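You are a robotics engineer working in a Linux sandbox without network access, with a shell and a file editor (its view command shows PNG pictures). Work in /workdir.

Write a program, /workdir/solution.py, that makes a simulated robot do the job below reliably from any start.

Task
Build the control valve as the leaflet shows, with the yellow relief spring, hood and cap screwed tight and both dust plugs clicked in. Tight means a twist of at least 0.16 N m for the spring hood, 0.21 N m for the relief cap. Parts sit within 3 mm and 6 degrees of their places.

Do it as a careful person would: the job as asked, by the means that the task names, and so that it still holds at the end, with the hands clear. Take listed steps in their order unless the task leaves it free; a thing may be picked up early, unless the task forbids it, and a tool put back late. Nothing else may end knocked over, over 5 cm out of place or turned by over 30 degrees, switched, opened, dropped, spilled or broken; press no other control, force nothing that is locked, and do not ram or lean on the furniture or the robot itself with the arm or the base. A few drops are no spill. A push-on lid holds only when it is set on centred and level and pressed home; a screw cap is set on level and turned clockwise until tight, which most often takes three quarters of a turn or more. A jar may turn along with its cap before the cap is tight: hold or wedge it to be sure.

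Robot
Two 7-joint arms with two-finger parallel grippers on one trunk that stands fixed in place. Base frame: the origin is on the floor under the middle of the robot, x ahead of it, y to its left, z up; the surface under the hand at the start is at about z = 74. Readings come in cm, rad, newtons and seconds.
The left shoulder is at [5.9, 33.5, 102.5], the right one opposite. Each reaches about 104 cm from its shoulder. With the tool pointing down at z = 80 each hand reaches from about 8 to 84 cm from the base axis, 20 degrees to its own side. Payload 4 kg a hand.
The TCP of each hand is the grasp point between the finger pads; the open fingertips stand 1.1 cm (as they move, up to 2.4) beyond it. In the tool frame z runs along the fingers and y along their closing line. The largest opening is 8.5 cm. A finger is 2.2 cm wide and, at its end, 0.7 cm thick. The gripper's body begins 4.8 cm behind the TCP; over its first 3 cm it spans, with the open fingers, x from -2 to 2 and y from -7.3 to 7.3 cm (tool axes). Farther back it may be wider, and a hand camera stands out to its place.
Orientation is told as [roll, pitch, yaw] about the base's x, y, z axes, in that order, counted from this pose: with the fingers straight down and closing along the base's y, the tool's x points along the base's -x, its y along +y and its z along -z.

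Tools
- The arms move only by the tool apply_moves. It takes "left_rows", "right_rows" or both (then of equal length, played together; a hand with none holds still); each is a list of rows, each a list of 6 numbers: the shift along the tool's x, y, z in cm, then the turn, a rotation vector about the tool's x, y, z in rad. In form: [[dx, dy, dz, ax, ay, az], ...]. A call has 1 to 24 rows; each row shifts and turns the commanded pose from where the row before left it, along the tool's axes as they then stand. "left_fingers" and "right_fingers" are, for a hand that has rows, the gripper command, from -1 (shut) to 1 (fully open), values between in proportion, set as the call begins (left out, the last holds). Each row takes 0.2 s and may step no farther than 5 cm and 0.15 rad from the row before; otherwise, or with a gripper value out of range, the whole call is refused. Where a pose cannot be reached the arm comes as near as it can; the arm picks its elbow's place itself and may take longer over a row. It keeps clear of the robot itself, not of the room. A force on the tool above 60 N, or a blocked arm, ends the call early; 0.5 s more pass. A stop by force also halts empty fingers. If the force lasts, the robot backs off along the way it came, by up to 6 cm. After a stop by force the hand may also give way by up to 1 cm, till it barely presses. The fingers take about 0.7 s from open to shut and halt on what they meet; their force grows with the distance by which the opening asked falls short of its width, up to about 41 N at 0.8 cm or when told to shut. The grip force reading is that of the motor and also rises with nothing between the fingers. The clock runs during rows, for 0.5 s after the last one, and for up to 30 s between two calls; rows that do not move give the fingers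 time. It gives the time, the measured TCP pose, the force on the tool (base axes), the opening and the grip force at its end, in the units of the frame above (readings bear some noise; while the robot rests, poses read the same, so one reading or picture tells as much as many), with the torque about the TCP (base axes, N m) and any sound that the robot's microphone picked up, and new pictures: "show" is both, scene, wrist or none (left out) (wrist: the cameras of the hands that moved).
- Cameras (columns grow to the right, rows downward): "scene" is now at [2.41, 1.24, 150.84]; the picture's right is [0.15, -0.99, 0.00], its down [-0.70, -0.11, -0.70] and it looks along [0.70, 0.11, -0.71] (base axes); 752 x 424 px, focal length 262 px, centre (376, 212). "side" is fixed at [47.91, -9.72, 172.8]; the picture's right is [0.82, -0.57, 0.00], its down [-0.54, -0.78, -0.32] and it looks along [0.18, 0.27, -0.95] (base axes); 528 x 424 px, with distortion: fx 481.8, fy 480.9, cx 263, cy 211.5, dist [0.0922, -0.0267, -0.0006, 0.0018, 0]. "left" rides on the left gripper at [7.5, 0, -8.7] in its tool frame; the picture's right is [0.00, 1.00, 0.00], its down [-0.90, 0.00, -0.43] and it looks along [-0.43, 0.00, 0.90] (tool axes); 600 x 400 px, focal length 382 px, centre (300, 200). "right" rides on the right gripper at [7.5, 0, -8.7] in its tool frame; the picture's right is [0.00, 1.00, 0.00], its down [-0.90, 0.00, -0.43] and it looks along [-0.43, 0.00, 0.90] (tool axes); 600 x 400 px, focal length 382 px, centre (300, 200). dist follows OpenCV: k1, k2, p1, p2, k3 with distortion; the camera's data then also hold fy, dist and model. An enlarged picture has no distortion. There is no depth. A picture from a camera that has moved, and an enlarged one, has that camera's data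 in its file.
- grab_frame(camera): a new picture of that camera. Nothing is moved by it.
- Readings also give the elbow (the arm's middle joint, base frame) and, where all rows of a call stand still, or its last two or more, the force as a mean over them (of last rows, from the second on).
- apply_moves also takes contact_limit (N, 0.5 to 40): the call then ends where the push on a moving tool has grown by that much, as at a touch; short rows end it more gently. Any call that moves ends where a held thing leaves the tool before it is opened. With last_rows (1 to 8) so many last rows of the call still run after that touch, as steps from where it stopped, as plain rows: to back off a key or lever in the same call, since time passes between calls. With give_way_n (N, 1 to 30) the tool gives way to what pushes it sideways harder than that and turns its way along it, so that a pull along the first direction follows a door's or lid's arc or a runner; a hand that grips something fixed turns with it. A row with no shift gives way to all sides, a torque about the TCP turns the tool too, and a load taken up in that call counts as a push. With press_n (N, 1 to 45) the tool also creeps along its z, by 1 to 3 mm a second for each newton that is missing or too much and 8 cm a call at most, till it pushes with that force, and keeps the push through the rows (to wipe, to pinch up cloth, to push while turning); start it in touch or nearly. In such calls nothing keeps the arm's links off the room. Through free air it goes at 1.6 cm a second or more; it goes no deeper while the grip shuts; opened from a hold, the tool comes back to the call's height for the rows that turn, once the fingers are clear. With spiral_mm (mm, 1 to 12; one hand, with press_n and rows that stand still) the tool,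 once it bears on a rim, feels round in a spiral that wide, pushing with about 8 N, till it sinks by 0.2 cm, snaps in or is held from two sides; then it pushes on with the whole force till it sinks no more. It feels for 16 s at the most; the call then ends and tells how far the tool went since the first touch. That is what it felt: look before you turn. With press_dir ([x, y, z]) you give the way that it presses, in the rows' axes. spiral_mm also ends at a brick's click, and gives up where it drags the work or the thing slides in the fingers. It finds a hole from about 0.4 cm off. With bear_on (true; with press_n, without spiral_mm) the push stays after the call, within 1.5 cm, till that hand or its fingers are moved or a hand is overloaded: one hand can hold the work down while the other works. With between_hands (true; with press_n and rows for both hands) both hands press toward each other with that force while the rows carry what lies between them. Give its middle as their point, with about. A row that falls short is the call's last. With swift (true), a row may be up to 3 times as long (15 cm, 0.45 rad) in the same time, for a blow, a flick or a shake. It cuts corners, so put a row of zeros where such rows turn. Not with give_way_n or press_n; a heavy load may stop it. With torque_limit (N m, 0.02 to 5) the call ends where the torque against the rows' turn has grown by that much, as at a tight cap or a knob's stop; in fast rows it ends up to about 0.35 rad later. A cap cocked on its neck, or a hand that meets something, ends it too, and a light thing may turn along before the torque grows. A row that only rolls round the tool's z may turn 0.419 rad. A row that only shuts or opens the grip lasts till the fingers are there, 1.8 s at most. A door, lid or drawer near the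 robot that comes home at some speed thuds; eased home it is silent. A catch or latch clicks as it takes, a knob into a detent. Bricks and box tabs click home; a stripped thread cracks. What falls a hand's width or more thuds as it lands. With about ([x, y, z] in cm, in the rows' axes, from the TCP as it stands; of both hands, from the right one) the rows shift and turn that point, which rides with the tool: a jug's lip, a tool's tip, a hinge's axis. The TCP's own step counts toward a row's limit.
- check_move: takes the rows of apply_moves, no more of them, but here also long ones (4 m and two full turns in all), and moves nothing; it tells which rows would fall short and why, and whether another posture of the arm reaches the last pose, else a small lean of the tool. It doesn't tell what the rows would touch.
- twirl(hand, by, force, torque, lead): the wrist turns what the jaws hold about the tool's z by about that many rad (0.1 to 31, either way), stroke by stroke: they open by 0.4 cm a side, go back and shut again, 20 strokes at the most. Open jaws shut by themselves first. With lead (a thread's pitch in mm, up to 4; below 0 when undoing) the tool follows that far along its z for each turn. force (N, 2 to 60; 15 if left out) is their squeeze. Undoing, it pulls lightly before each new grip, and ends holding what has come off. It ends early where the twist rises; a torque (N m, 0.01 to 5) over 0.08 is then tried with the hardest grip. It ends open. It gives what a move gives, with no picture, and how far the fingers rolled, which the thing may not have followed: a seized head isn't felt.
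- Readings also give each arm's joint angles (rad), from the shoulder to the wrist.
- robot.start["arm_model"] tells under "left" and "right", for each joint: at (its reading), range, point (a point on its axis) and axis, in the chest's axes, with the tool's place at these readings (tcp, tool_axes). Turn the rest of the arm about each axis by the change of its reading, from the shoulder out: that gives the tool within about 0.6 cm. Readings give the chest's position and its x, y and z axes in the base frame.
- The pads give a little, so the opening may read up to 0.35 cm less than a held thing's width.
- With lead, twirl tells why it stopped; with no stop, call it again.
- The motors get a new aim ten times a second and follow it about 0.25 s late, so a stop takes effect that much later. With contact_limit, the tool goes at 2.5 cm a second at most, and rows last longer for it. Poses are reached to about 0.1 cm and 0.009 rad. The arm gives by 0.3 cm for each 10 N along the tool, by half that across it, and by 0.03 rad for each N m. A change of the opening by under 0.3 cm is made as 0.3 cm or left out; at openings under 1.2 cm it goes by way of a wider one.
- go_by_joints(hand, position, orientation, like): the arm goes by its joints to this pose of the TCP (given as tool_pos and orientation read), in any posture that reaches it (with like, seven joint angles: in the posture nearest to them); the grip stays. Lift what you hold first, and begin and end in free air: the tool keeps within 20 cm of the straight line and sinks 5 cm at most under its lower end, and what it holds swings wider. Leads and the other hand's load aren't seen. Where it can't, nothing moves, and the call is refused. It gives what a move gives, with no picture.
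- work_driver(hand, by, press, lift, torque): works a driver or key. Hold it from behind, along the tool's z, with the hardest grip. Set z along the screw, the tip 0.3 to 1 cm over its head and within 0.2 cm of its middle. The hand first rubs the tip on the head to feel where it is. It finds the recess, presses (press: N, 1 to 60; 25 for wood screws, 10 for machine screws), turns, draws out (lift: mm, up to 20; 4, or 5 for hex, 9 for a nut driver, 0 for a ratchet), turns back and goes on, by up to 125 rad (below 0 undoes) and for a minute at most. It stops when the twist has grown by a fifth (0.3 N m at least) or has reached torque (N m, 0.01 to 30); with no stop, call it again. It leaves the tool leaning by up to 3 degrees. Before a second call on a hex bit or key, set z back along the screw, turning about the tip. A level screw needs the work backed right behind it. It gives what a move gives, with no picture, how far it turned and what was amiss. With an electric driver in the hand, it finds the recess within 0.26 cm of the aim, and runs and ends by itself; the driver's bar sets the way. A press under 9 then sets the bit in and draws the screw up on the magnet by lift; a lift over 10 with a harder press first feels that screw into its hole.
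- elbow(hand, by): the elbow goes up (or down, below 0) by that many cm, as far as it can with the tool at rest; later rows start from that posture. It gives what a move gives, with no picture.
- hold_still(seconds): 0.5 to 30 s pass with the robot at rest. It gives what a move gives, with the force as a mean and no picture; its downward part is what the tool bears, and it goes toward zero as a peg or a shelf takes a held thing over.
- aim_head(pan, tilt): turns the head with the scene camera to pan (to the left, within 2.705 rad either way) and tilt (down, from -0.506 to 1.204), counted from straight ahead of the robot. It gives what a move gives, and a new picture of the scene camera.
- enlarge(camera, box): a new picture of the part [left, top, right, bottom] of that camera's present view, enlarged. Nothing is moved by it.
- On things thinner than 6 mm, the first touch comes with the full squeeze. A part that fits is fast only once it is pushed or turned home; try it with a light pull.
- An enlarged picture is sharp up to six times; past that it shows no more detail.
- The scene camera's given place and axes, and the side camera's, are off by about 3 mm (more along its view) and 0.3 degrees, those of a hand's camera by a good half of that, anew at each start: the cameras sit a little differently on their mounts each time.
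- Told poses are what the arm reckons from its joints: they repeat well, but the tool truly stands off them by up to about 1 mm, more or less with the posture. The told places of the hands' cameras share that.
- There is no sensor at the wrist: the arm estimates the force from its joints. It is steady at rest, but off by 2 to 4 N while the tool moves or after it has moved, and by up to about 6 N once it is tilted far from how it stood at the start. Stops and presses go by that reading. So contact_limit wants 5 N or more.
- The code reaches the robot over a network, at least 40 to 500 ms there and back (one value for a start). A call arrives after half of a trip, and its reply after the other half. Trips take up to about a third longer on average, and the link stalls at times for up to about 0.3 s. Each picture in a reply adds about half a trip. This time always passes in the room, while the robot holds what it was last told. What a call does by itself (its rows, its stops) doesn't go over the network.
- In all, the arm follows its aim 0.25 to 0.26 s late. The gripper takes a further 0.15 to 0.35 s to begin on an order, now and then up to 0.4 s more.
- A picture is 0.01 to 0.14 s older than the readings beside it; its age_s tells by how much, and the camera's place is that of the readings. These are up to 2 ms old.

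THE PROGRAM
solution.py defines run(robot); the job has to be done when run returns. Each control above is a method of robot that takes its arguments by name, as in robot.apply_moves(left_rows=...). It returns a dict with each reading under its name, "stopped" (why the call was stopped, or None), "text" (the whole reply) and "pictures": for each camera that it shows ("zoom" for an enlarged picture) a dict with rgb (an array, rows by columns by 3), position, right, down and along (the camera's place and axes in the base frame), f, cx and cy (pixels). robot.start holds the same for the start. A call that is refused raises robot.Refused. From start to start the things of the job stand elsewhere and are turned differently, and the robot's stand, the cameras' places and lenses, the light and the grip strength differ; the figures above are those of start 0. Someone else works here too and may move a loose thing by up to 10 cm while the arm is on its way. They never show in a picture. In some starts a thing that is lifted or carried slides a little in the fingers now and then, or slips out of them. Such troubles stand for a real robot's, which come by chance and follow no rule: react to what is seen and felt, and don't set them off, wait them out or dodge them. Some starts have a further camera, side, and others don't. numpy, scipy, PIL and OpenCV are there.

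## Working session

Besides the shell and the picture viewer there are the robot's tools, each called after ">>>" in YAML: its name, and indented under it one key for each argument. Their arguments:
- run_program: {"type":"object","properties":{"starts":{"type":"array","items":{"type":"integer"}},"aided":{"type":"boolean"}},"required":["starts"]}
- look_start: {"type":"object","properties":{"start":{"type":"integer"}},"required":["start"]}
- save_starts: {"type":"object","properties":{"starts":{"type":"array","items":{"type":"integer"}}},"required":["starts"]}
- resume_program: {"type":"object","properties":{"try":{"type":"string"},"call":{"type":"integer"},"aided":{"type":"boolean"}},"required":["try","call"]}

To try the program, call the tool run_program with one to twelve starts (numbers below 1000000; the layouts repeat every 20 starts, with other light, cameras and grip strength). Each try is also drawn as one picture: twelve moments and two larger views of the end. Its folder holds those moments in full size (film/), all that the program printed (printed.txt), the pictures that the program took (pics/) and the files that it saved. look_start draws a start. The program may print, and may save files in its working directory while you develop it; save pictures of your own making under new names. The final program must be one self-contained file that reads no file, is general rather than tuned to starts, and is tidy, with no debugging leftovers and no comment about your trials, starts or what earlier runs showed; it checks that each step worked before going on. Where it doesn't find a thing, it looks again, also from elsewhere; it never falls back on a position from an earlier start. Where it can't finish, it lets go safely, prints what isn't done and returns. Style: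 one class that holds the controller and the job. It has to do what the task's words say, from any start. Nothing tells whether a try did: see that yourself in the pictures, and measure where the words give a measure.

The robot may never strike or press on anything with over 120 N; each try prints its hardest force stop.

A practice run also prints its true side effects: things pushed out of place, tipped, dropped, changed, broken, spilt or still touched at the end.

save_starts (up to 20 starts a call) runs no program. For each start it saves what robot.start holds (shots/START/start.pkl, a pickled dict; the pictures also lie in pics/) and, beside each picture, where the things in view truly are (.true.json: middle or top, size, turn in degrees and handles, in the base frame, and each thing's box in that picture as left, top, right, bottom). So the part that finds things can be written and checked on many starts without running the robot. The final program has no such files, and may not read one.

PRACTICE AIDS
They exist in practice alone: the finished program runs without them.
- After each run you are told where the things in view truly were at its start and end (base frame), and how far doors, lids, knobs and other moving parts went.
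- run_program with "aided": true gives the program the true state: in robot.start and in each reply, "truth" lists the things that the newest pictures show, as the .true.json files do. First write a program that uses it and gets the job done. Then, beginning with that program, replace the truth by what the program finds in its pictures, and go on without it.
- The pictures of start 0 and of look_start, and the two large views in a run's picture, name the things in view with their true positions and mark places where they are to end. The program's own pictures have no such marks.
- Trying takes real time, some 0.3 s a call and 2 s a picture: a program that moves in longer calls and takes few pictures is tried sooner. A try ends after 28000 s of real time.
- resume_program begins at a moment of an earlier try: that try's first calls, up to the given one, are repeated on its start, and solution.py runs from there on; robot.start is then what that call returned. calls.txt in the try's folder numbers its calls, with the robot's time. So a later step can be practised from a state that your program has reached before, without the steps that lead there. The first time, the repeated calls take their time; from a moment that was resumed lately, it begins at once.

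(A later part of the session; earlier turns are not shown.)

```bash
cd /workdir && ls -la . src exp tmp
```

```text
.:
total 216
drwxr-xr-x  9 agent agent  4096 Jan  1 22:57 .
drwxr-xr-x 22 root  root   4096 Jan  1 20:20 ..
-rw-r--r--  1 agent agent 38112 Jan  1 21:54 core.py
-rw-r--r--  1 agent agent 38112 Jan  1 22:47 core_old.py
-rw-r--r--  1 agent agent  6669 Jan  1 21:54 dev.py
-rw-r--r--  1 agent agent  6669 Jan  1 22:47 dev_old.py
-rw-r--r--  1 agent agent  3745 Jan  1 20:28 devlib.py
-rw-r--r--  1 agent agent   116 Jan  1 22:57 ed.py
drwxr-xr-x  2 agent agent  4096 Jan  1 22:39 exp
-rwxr-xr-x  1 agent agent    61 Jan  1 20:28 mk.sh
-rwxr-xr-x  1 agent agent    75 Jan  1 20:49 mk2.sh
-rw-r--r--  1 agent agent   709 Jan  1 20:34 mont.py
drwxr-xr-x  2 agent agent  4096 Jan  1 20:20 pics
drwxr-xr-x 49 agent agent  4096 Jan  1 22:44 runs
drwxr-xr-x 22 agent agent  4096 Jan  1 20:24 shots
-rw-r--r--  1 agent agent 46285 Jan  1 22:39 solution.py
drwxr-xr-x  2 agent agent  4096 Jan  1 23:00 src
drwxr-xr-x  3 agent agent  4096 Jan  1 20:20 start0
drwxr-xr-x  2 agent agent  4096 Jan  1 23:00 tmp
-rw-r--r--  1 agent agent   714 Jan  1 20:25 truth.py
-rw-r--r--  1 agent agent   782 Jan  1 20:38 vis.py

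exp:
total 48
drwxr-xr-x 2 agent agent 4096 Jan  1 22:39 .
drwxr-xr-x 9 agent agent 4096 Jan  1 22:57 ..
-rw-r--r-- 1 agent agent 1015 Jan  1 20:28 e1.py
-rw-r--r-- 1 agent agent 1504 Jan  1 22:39 e10.py
-rw-r--r-- 1 agent agent 1973 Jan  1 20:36 e2.py
-rw-r--r-- 1 agent agent 1405 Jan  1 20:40 e3.py
-rw-r--r-- 1 agent agent  920 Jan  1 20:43 e4.py
-rw-r--r-- 1 agent agent 3907 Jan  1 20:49 e5.py
-rw-r--r-- 1 agent agent 1425 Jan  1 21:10 e6.py
-rw-r--r-- 1 agent agent 1073 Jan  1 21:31 e7.py
-rw-r--r-- 1 agent agent 1362 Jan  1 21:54 e8.py
-rw-r--r-- 1 agent agent 1499 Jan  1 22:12 e9.py

src:
total 56
drwxr-xr-x 2 agent agent  4096 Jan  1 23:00 .
drwxr-xr-x 9 agent agent  4096 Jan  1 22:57 ..
-rw-r--r-- 1 agent agent  5014 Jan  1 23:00 a_head.py
-rw-r--r-- 1 agent agent 13809 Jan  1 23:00 b_geom.py
-rw-r--r-- 1 agent agent  4655 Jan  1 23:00 c_move.py
-rw-r--r-- 1 agent agent  7961 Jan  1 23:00 d_see.py
-rw-r--r-- 1 agent agent  5961 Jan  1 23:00 e_survey.py

tmp:
total 8648
drwxr-xr-x 2 agent agent    4096 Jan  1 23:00 .
drwxr-xr-x 9 agent agent    4096 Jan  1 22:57 ..
-rw-r--r-- 1 agent agent    3670 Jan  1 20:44 ba.py
-rw-r--r-- 1 agent agent    3454 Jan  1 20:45 ba2.py
-rw-r--r-- 1 agent agent    1545 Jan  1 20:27 body_rough.py
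-rw-r--r-- 1 agent agent     840 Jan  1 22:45 col.py
-rw-r--r-- 1 agent agent    1951 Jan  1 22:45 col2.py
-rw-r--r-- 1 agent agent    2338 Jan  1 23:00 det.py
-rw-r--r-- 1 agent agent    1419 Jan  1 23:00 det2.py
-rw-r--r-- 1 agent agent     405 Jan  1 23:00 det3.py
-rw-r--r-- 1 agent agent    3201 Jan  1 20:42 fing.py
-rw-r--r-- 1 agent agent     938 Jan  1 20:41 grip.py
-rw-r--r-- 1 agent agent    1573 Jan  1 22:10 heldtest.py
-rw-r--r-- 1 agent agent 1322718 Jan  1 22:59 m.png
-rw-r--r-- 1 agent agent 2137614 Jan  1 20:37 m1.png
-rw-r--r-- 1 agent agent     394 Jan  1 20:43 mount.py
-rw-r--r-- 1 agent agent     522 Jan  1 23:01 o1.txt
-rw-r--r-- 1 agent agent     561 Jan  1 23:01 o2.txt
-rw-r--r-- 1 agent agent 2256622 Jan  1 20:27 ortho.png
-rw-r--r-- 1 agent agent    1567 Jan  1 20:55 plantest.py
-rw-r--r-- 1 agent agent    1088 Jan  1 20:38 prof.py
-rw-r--r-- 1 agent agent 1467180 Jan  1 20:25 scenes0.png
-rw-r--r-- 1 agent agent 1585143 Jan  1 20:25 scenes1.png
-rw-r--r-- 1 agent agent     758 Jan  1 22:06 stats.py
-rw-r--r-- 1 agent agent    1472 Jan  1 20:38 tri.py
```

```bash
cd /workdir && cat src/a_head.py src/b_geom.py
```

```text
"""Builds the control valve as the leaflet shows.

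All lengths are in cm, angles in rad.  The hands grasp with a lean, camera on the far side, so that they
reach far enough and look down on the work.  Things are found and measured by laying their outlines over
the edges in the hand cameras' pictures.
"""
from types import SimpleNamespace as Record

import cv2
import numpy as np
from scipy.spatial.transform import Rotation

UP = np.array([0.0, 0.0, 1.0])
HANDS = ("left", "right")
SIDE = {"left": 1, "right": -1}
READING_ZERO = np.diag([-1.0, 1.0, -1.0])
FLIP = np.diag([1.0, -1.0, -1.0])
STILL = [0.0] * 6

# The robot.
WRIST_BEHIND_TCP = 31.0
EASY_REACH, FULL_REACH = 69.5, 72.3
PAD_HALF_WIDTH = 1.1
FULL_OPENING = 8.5
GAP = 1.2
CAMERA_DOWN = 0.44
AZIMUTHS = np.radians(np.arange(-172.5, 173, 7.5))
LEANS = (0.25, 0.33, 0.41, 0.5, 0.6, 0.7, 0.8)
STROKE = np.pi / 3
LEAD = 0.15 / (2 * np.pi)

# The valve body and its surroundings: heights over the table, half sizes, places along the body's length.
TABLE_ABOUT = 74.0
BODY_TOP, PLATE_TOP, BOARD_TOP = 7.4, 1.0, 2.4
BODY_HALF, PLATE_HALF, BOARD_HALF = (2.79, 9.76), (4.7, 12.3), (7.0, 8.5)
LEAFLET_TOP, LEAFLET_LEAN = 26.5, 0.5
SEATS = {"P": 7.77, "spool": 3.18, "relief": -3.18, "T": -7.77}
PORT_RADIUS = 0.89
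CELL = 0.25

# Colours as ranges of hue, saturation and brightness, the finger pads being a grey of 100.
COLOURS = {
    "grey": ((-60, 0.0, 55), (300, 0.11, 999)), "black": ((-60, 0.0, 0), (300, 0.4, 75)),
    "red": ((-15, 0.5, 30), (12, 1.0, 999)), "copper": ((13, 0.5, 40), (27, 1.0, 999)),
    "brass": ((33, 0.54, 50), (52, 1.0, 999)), "green": ((75, 0.28, 30), (160, 1.0, 999)),
    "blue": ((205, 0.48, 40), (240, 1.0, 999)), "paint": ((200, 0.22, 30), (235, 1.0, 999)),
    "wood": ((24, 0.33, 50), (38, 0.58, 999)),
}


def shape(profile, bore=(), hexagon=None, **more):
    """A turned shape: outer profile and bore as (radius, height), and a hexagon as (corner radius, height)."""
    radius = hexagon[0] if hexagon else max(r for r, _ in profile)
    return Record(profile=profile, bore=list(bore), hexagon=hexagon, radius=radius, height=profile[-1][1], **more)


def part(profile, bore=(), hexagon=None, *, colour, take, width, tint=0.6, rises=(0.0,), tilts=(np.pi / 2,)):
    """A part.  At least a share of it, the tint, shows its colour.  The fingertips take it at a height where it has
    a width.  It stands with its foot at one of the rises over what bears it, or has fallen by one of the tilts."""
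    return shape(profile, bore, hexagon, colour=colour, tint=tint, take=take, width=width, rises=rises, tilts=tilts)


def tube(outer, inner, height):
    return [(outer, 0), (outer, height)], [(inner, height), (inner, 0)]


NECKS = {"spool": shape([(1.5, 0), (1.5, 0.9), (1.4, 1.0)], [(0.9, 1.0), (0.81, 0.91)]),
         "relief": shape([(1.1, 0), (1.1, 1.1), (1.0, 1.2)], [(0.7, 1.2), (0.61, 1.11)])}
PLUG = [(0.85, 0), (0.85, 0.9), (1.2, 0.9), (1.2, 1.82), (1.12, 1.9)]
EITHER_WAY = (np.pi / 2, np.pi)
PARTS = {
    "hood": part([(1.85, 0), (1.85, 5.68), (1.73, 5.8)], [(1.5, 0)], colour="black", take=3.1, width=3.7,
                 tilts=EITHER_WAY),
    "cap": part([(1.45, 0), (1.45, 3.2), (1.4, 3.4), (1.1, 3.7)], [(1.1, 0)], (1.67, 3.2), colour="brass",
                take=1.2, width=2.9, tilts=EITHER_WAY),
    "red plug": part(PLUG, colour="red", take=1.15, width=2.4, tilts=EITHER_WAY),
    "blue plug": part(PLUG, colour="blue", take=1.15, width=2.4, tilts=EITHER_WAY),
    "collar": part(*tube(1.15, 0.54, 0.8), colour="brass", take=0.2, width=2.3),
    "washer": part(*tube(1.53, 1.18, 0.3), colour="copper", take=-0.3, width=3.06, rises=(0.8, 0.0), tilts=()),
    "centring spring": part(*tube(0.82, 0.56, 2.3), colour="red", take=0.6, width=1.65),
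    "yellow spring": part(*tube(0.55, 0.34, 2.92), colour="brass", take=1.3, width=1.1),
    "green spring": part(*tube(0.55, 0.34, 2.92), colour="green", take=1.3, width=1.1),
    "spool": part([(0.7, 0), (0.8, 0.1), (0.8, 3.0), (0.6, 3.05), (0.6, 3.7), (0.8, 3.75), (0.8, 4.8), (0.6, 4.85),
                   (0.6, 5.55), (0.8, 5.6), (0.8, 6.7), (0.7, 6.8), (0.5, 6.8), (0.5, 10.9), (0.4, 11.0)],
                  colour="grey", tint=0.15, take=8.6, width=1.0, rises=(-1.9, 0.0)),
    "poppet": part([(0.25, 0), (0.6, 0.45), (0.6, 1.4), (0.5, 1.5), (0.3, 1.5), (0.3, 4.1), (0.2, 4.2)],
                   colour="grey", tint=0.7, take=2.8, width=0.6, tilts=(1.68,)),
}

# The leaflet's steps.  Heights of the part's foot over the body's top: where it begins to enter, and where it rests.
STEPS = [Record(name=name, seat=seat, entry=entry, rest=rest) for name, seat, entry, rest in (
    ("spool", "spool", 1.0, -5.8), ("collar", "spool", 5.2, 1.0), ("centring spring", "spool", 5.2, 1.8),
    ("collar", "spool", 5.2, 4.2), ("hood", "spool", 5.2, 0.6),
    ("poppet", "relief", 1.2, -1.2), ("yellow spring", "relief", 3.0, 0.3), ("washer", "relief", 3.3, 0.0),
    ("cap", "relief", 3.3, 0.9), ("red plug", "P", 0.0, -0.2), ("blue plug", "T", 0.0, -0.2))]


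def turn(vector):
    return Rotation.from_rotvec(vector).as_matrix()


def turn_between(start, end):
    """The rotation vector, in base axes, that takes one set of axes to another."""
    return Rotation.from_matrix(end @ start.T).as_rotvec()


def unit(vectors):
    return vectors / np.linalg.norm(vectors, axis=-1, keepdims=True)


def wrapped(angle):
    return (angle + np.pi) % (2 * np.pi) - np.pi


def heading(azimuth):
    return np.array([np.cos(azimuth), np.sin(azimuth), 0.0])


def posed(azimuth, tilt=0.0):
    """The axes of a thing whose top is tilted toward an azimuth."""
    cos, sin, along, across = np.cos(tilt), np.sin(tilt), heading(azimuth), heading(azimuth + np.pi / 2)
    return np.column_stack([cos * along - sin * UP, across, sin * along + cos * UP])


def leaning(azimuth, lean):
    """Tool axes with the camera toward an azimuth and the fingers leaning that way."""
    return posed(azimuth, -lean) @ FLIP


def attitude(axes):
    """The azimuth and the lean of tool axes."""
    azimuth = np.arctan2(axes[0, 1], -axes[1, 1])
    return azimuth, np.arctan2(axes[:, 2] @ heading(azimuth), -axes[2, 2])


def thing(name, foot, azimuth=0.0, tilt=0.0):
    """A part as it stands or lies in the room."""
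    return Record(name=name, foot=foot, azimuth=azimuth, tilt=tilt, axes=posed(azimuth, tilt))


def middle_of(item):
    return item.foot + PARTS[item.name].height / 2 * item.axes[:, 2]


def resting(name, spot, azimuth, tilt, rise=0.0):
    """A part whose middle is over a spot, and whose lowest point is higher than that by rise."""
    part = PARTS[name]
    lowest = min(z * np.cos(tilt) - r * abs(np.sin(tilt)) for r, z in part.profile)
    return thing(name, spot - part.height / 2 * np.sin(tilt) * heading(azimuth) + (rise - lowest) * UP, azimuth, tilt)


def fingertip(opening):
    """How far the fingertips stand beyond the TCP; the fingers swing on links."""
    return 2.41 + np.sqrt(5.71 ** 2 - (opening / 2 - 0.57) ** 2) - 5.71


def hand_boxes(opening):
    """The hand as boxes (low corner, high corner) in tool axes; the fingers and the palm come first."""
    y, tip = opening / 2, fingertip(opening)
    finger = [(1.1, y, y + 0.7, tip - 3.8, tip), (0.75, y + 0.7, y + 1.3, tip - 3.9, tip - 0.6),
              (1.95, y + 0.1, y + 1.7, tip - 5.6, tip - 3.8), (1.35, y + 1.7, y + 3.4, tip - 5.7, tip - 4.1),
              (1.95, max(y - 0.3, 0), min(y + 4.3, 7.3), tip - 7.4, tip - 5.6)]
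    boxes = [((-x, min(s * a, s * b), c), (x, max(s * a, s * b), d)) for x, a, b, c, d in finger for s in (1, -1)]
    span = min(6.2 + 0.4 * y, 7.3)
    boxes += [((-2, -span, -9), (2, span, -4.8)), ((-5.2, -1.9, -13), (-3, 1.9, -8.5)),
              ((-3.8, -3.8, -14), (3.8, 3.8, -9.3)), ((6.2, -2, -11.8), (9.7, 2, -7.9)),
              ((-4.7, -4.7, -31), (7.5, 4.7, -14))]
    return np.array(boxes)


def hand_points(opening):
    """Points all over the hand's surface, in tool axes."""
    points = []
    for low, high in hand_boxes(opening):
        spacing = 0.7 if high[2] > -4.5 else 1.6
        ticks = [np.linspace(a, b, int(np.ceil((b - a) / spacing)) + 1) for a, b in zip(low, high)]
        grid = np.stack(np.meshgrid(*ticks), axis=-1).reshape(-1, 3)
        points.append(grid[((grid == low) | (grid == high)).any(axis=1)])
    return np.vstack(points)


def block(centre, azimuth, half, top, rounding=0.0):
    """An obstacle as a rounded box that stands on the table."""
    return [centre[0], centre[1], azimuth, half[0], half[1], rounding, top]


def post(foot, radius, top):
    return block(foot, 0.0, (0.0, 0.0), top, radius)


def beside(points, blocks):
    """How far each point is outside each block, seen from above."""
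    x, y, angle, half_x, half_y, rounding, _ = np.transpose(blocks)
    dx, dy = points[:, :1] - x, points[:, 1:2] - y
    out_x = np.abs(dx * np.cos(angle) + dy * np.sin(angle)) - half_x
    out_y = np.abs(dy * np.cos(angle) - dx * np.sin(angle)) - half_y
    return np.hypot(out_x.clip(0), out_y.clip(0)) + np.maximum(out_x, out_y).clip(max=0) - rounding


def clearance(points, blocks):
    """How far points stay from the blocks that rise above the lowest of them."""
    blocks = blocks[(blocks[:, 6] > points[:, 2].min()) & (beside(points[::20], blocks).min(axis=0) < 8)]
    if not len(blocks):
        return np.inf
    points = points[points[:, 2] < blocks[:, 6].max() + 3]
    aside, above = beside(points, blocks), points[:, 2:] - blocks[:, 6]
    return float((np.hypot(aside.clip(0), above.clip(0)) + np.maximum(aside, above).clip(max=0)).min())


def ring(centre, radius, axes=np.eye(3), count=40):
    """Points and tangents of a circle about the third of the axes."""
    angle = np.linspace(0, 2 * np.pi, count, endpoint=False)
    cos, sin = np.cos(angle)[:, None], np.sin(angle)[:, None]
    return centre + radius * (cos * axes[:, 0] + sin * axes[:, 1]), cos * axes[:, 1] - sin * axes[:, 0]


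def line(start, end, count):
    """Points and tangents of a straight edge."""
    start, end = np.asarray(start, float), np.asarray(end, float)
    share = (np.arange(count)[:, None] + 0.5) / count
    return start + share * (end - start), np.tile(unit(end - start), (count, 1))


def joined(edges):
    return np.vstack([edge[0] for edge in edges]), np.vstack([edge[1] for edge in edges])


def outline(form, foot, axes, eye):
    """The edges of a shape that an eye sees: its rims and its flanks."""
    seen = axes.T @ (eye - foot)
    off_axis = np.hypot(*seen[:2])
    steepness = off_axis / np.linalg.norm(seen)
    profile, edges = form.profile, []
    if form.hexagon:
        profile, (radius, top) = profile[2:], form.hexagon
        corners = ring(np.zeros(3), radius, count=6)[0]
        for corner, neighbour in zip(corners, np.roll(corners, 1, axis=0)):
            edges += [line(corner + z * UP, neighbour + z * UP, 8) for z in (0, top)]
            edges.append(line(corner, corner + top * UP, int(2 + 12 * steepness)))
    edges += [ring(z * UP, r, count=int(np.clip(40 * r, 12, 48))) for r, z in profile + form.bore]
    for (r0, z0), (r1, z1) in zip(profile, profile[1:]):
        if r0 == r1 and z1 - z0 > 0.5 and off_axis > 1.2 * r0:
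            count = int(np.clip(20 * (z1 - z0) * steepness / np.sqrt(r0), 2, 24))
            for sign in (1, -1):
                out = r0 * heading(np.arctan2(seen[1], seen[0]) + sign * np.arccos(r0 / off_axis))
                edges.append(line(out + z0 * UP, out + z1 * UP, count))
    points, tangents = joined(edges)
    points, tangents = foot + points @ axes.T, tangents @ axes.T
    clear = ~behind_shape(points, eye, form, foot, axes)
    return points[clear], tangents[clear]


def radius_at(form, z):
    radii, heights = np.transpose(form.profile)
    return np.interp(z, heights + 1e-6 * np.arange(len(heights)), radii)


def behind_shape(points, eye, form, foot, axes):
    """Which of the points a shape hides from an eye."""
    way = (points[:, None] + unit(eye - points)[:, None] * np.geomspace(0.05, 12, 48)[:, None] - foot) @ axes
    r, z = np.hypot(way[..., 0], way[..., 1]), way[..., 2]
    outer, inner = radius_at(form, z), form.bore[-1][0] if len(form.bore) > 1 else -1
    if form.hexagon:
        off_flat = np.arctan2(way[..., 1], way[..., 0]) % (np.pi / 3) - np.pi / 6
        outer = np.where(z < form.hexagon[1], outer / np.cos(off_flat), outer)
    return ((z > 0.01) & (z < form.height - 0.01) & (r < outer - 0.015) & (r > inner + 0.015)).any(axis=1)


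def behind_boxes(points, eye, boxes):
    """Which of the points are hidden from an eye by boxes, all in the boxes' axes."""
    cuts = (boxes[:, :, None] - points) / (eye - points + 1e-9)
    enter, leave = cuts.min(axis=1).max(axis=2), cuts.max(axis=1).min(axis=2)
    return ((enter < leave) & (leave > 0) & (enter < 1)).any(axis=0)


def marrow(item):
    """Points within a part's material."""
    part = PARTS[item.name]
    inner = part.bore[-1][0] if len(part.bore) > 1 else 0
    return np.vstack([ring(item.foot + z * item.axes[:, 2], (radius_at(part, z) + inner) / 2, item.axes, 8)[0]
                      for z in np.linspace(0.2, 1, 5) * part.height])


def halo(item, eye):
    """Points that an eye sees just outside a part."""
    part = PARTS[item.name]
    spine = item.foot + np.linspace(0, part.height, 6)[:, None] * item.axes[:, 2]
    sight = unit(middle_of(item) - eye)
    facing = posed(np.arctan2(sight[1], sight[0]), np.arccos(sight[2]))
    points = np.vstack([ring(centre, part.radius + 0.4, facing, 12)[0] for centre in spine])
    apart = np.linalg.norm(np.cross(spine - eye, unit(points - eye)[:, None]), axis=2)
    return points[apart.min(axis=1) > part.radius + 0.3]


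def frame(item):
    """Points that frame a part."""
    part = PARTS[item.name]
    return np.vstack([ring(item.foot + z * item.axes[:, 2], part.radius, item.axes, 8)[0] for z in (0, part.height)])


def project(view, points):
    local = (points - view.eye) @ view.axes
    return view.centre + view.f * local[..., :2] / local[..., 2:]


def back_project(view, pixels, height):
    rays = np.column_stack([(pixels - view.centre) / view.f, np.ones(len(pixels))]) @ view.axes.T
    return view.eye + rays * (height - view.eye[2]) / rays[:, 2:]


def sample(image, pixels):
    """An image's values at pixels; zero outside it."""
    count = pixels.size // 2
    rows = np.resize(pixels, (count // 1024 + 1, 1024, 2)).astype(np.float32)
    values = cv2.remap(image, rows, None, cv2.INTER_LINEAR, borderValue=0)
    return values.reshape(-1, *image.shape[2:])[:count].reshape(pixels.shape[:-1] + image.shape[2:])


def layers(image):
    """A picture's colours, and its edges as vectors at twice their angle: by strength, and by sureness."""
    soft = cv2.GaussianBlur(image, (0, 0), 1.0)
    dx, dy = (cv2.Sobel(soft, cv2.CV_32F, *order) / 3.2 for order in ((1, 0), (0, 1)))
    energy = (dx * dx + dy * dy).sum(axis=2, keepdims=True)
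    energy += max(4 * np.median(energy), 16)
    direction = np.dstack([(dx * dx - dy * dy).sum(axis=2), 2 * (dx * dy).sum(axis=2)])
    colours = cv2.cvtColor(soft, cv2.COLOR_RGB2HSV)
    colours[..., 0] = (colours[..., 0] + 60) % 360 - 60
    return dict(image=soft, colours=colours, edges=direction / energy ** 0.7 / 4, sure=direction / energy)


def coloured(view, colour):
    low, high = COLOURS[colour]
    return ((view.colours >= low) & (view.colours <= high)).all(axis=2).astype(np.float32)


def colour_fit(view, mask, item, offsets=0.0):
    """How well a mask fills a part and spares what is round it, from 0 to 1."""
    inside, outside = (sample(mask, project(view, points + offsets)).mean(axis=-1)
                       for points in (marrow(item), halo(item, view.eye)))
    return np.minimum(inside / PARTS[item.name].tint, 1) * (1 - outside) ** 2


def crossings(view, points, tangents):
    """Where edge points lie in a picture, their normals there, and these at twice their angle."""
    pixels = project(view, points)
    normals = unit(project(view, points + 1e-3 * tangents) - pixels)[:, ::-1] * [1, -1]
    return pixels, normals, np.column_stack([normals[:, 0] ** 2 - normals[:, 1] ** 2, 2 * normals.prod(axis=1)])


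def match(view, edges, motions, reach, pull=0.0):
    """Finds how far along each motion (a shift of each point per unit) the edges match the picture best.

    The search is a swarm of guesses that narrows as the picture sharpens; pull favours small motions.
    """
    points, reach = edges[0], np.asarray(reach, float)
    if len(points) < 12:
        return 0 * reach
    pixels, normals, doubled = crossings(view, *edges)
    flow = np.stack([(project(view, points + 1e-3 * motion) - pixels) * 1e3 * far
                     for motion, far in zip(motions, reach)])
    across = (flow * normals).sum(axis=2)
    spreads, ways = np.linalg.eigh(across @ across.T / len(points))
    spreads = np.sqrt(np.maximum(spreads, 1e-9))
    blur = 1.0
    while np.prod(np.maximum(2 * spreads / blur, 1)) > 1500:
        blur *= 1.3
    random = np.random.default_rng(0)
    guesses = np.vstack([np.zeros(len(reach)), random.uniform(-1, 1, (3000, len(reach)))])
    while True:
        field = cv2.GaussianBlur(view.edges, (0, 0), blur) if blur > 0.6 else view.edges
        scores = (sample(field, pixels + np.tensordot(guesses, flow, 1)) * doubled).sum(axis=2).mean(axis=1)
        scores -= pull * scores.max() * (guesses ** 2).sum(axis=1)
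        best = guesses[np.argsort(-scores)[:60 if blur > 1 else 8]]
        if blur < 0.1:
            return best[0] * reach
        scatter = random.normal(size=(600, len(reach))) * np.minimum(blur / spreads, 0.4) @ ways.T
        guesses = np.vstack([best, np.clip(best[np.arange(600) % len(best)] + scatter, -1, 1)])
        blur *= 0.6


def support(view, edges):
    """The share of the edge points that lie on an edge of the picture that runs the same way."""
    if len(edges[0]) < 12:
        return 0.0
    pixels, normals, doubled = crossings(view, *edges)
    near = pixels + np.array([-1.0, 0.0, 1.0])[:, None, None] * normals
    return float(((sample(view.sure, near) * doubled).sum(axis=2).max(axis=0) > 0.6).mean())


def patches(mask, least):
    """The pixels of each connected patch of a mask that has at least so many, the largest first."""
    count, labels, stats, _ = cv2.connectedComponentsWithStats(mask.astype(np.uint8))
    return [np.argwhere(labels == label)[:, ::-1] for label in sorted(range(1, count), key=lambda k: -stats[k, 4])
            if stats[label, 4] >= least]


def rectangle(points):
    """The centre of the least rectangle round points, and the azimuth of its short side, away from the robot."""
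    centre, size, degrees = cv2.minAreaRect(points[:, :2].astype(np.float32))
    return np.array(centre), (np.radians(degrees + 90 * (size[0] > size[1])) + np.pi / 2) % np.pi - np.pi / 2
```

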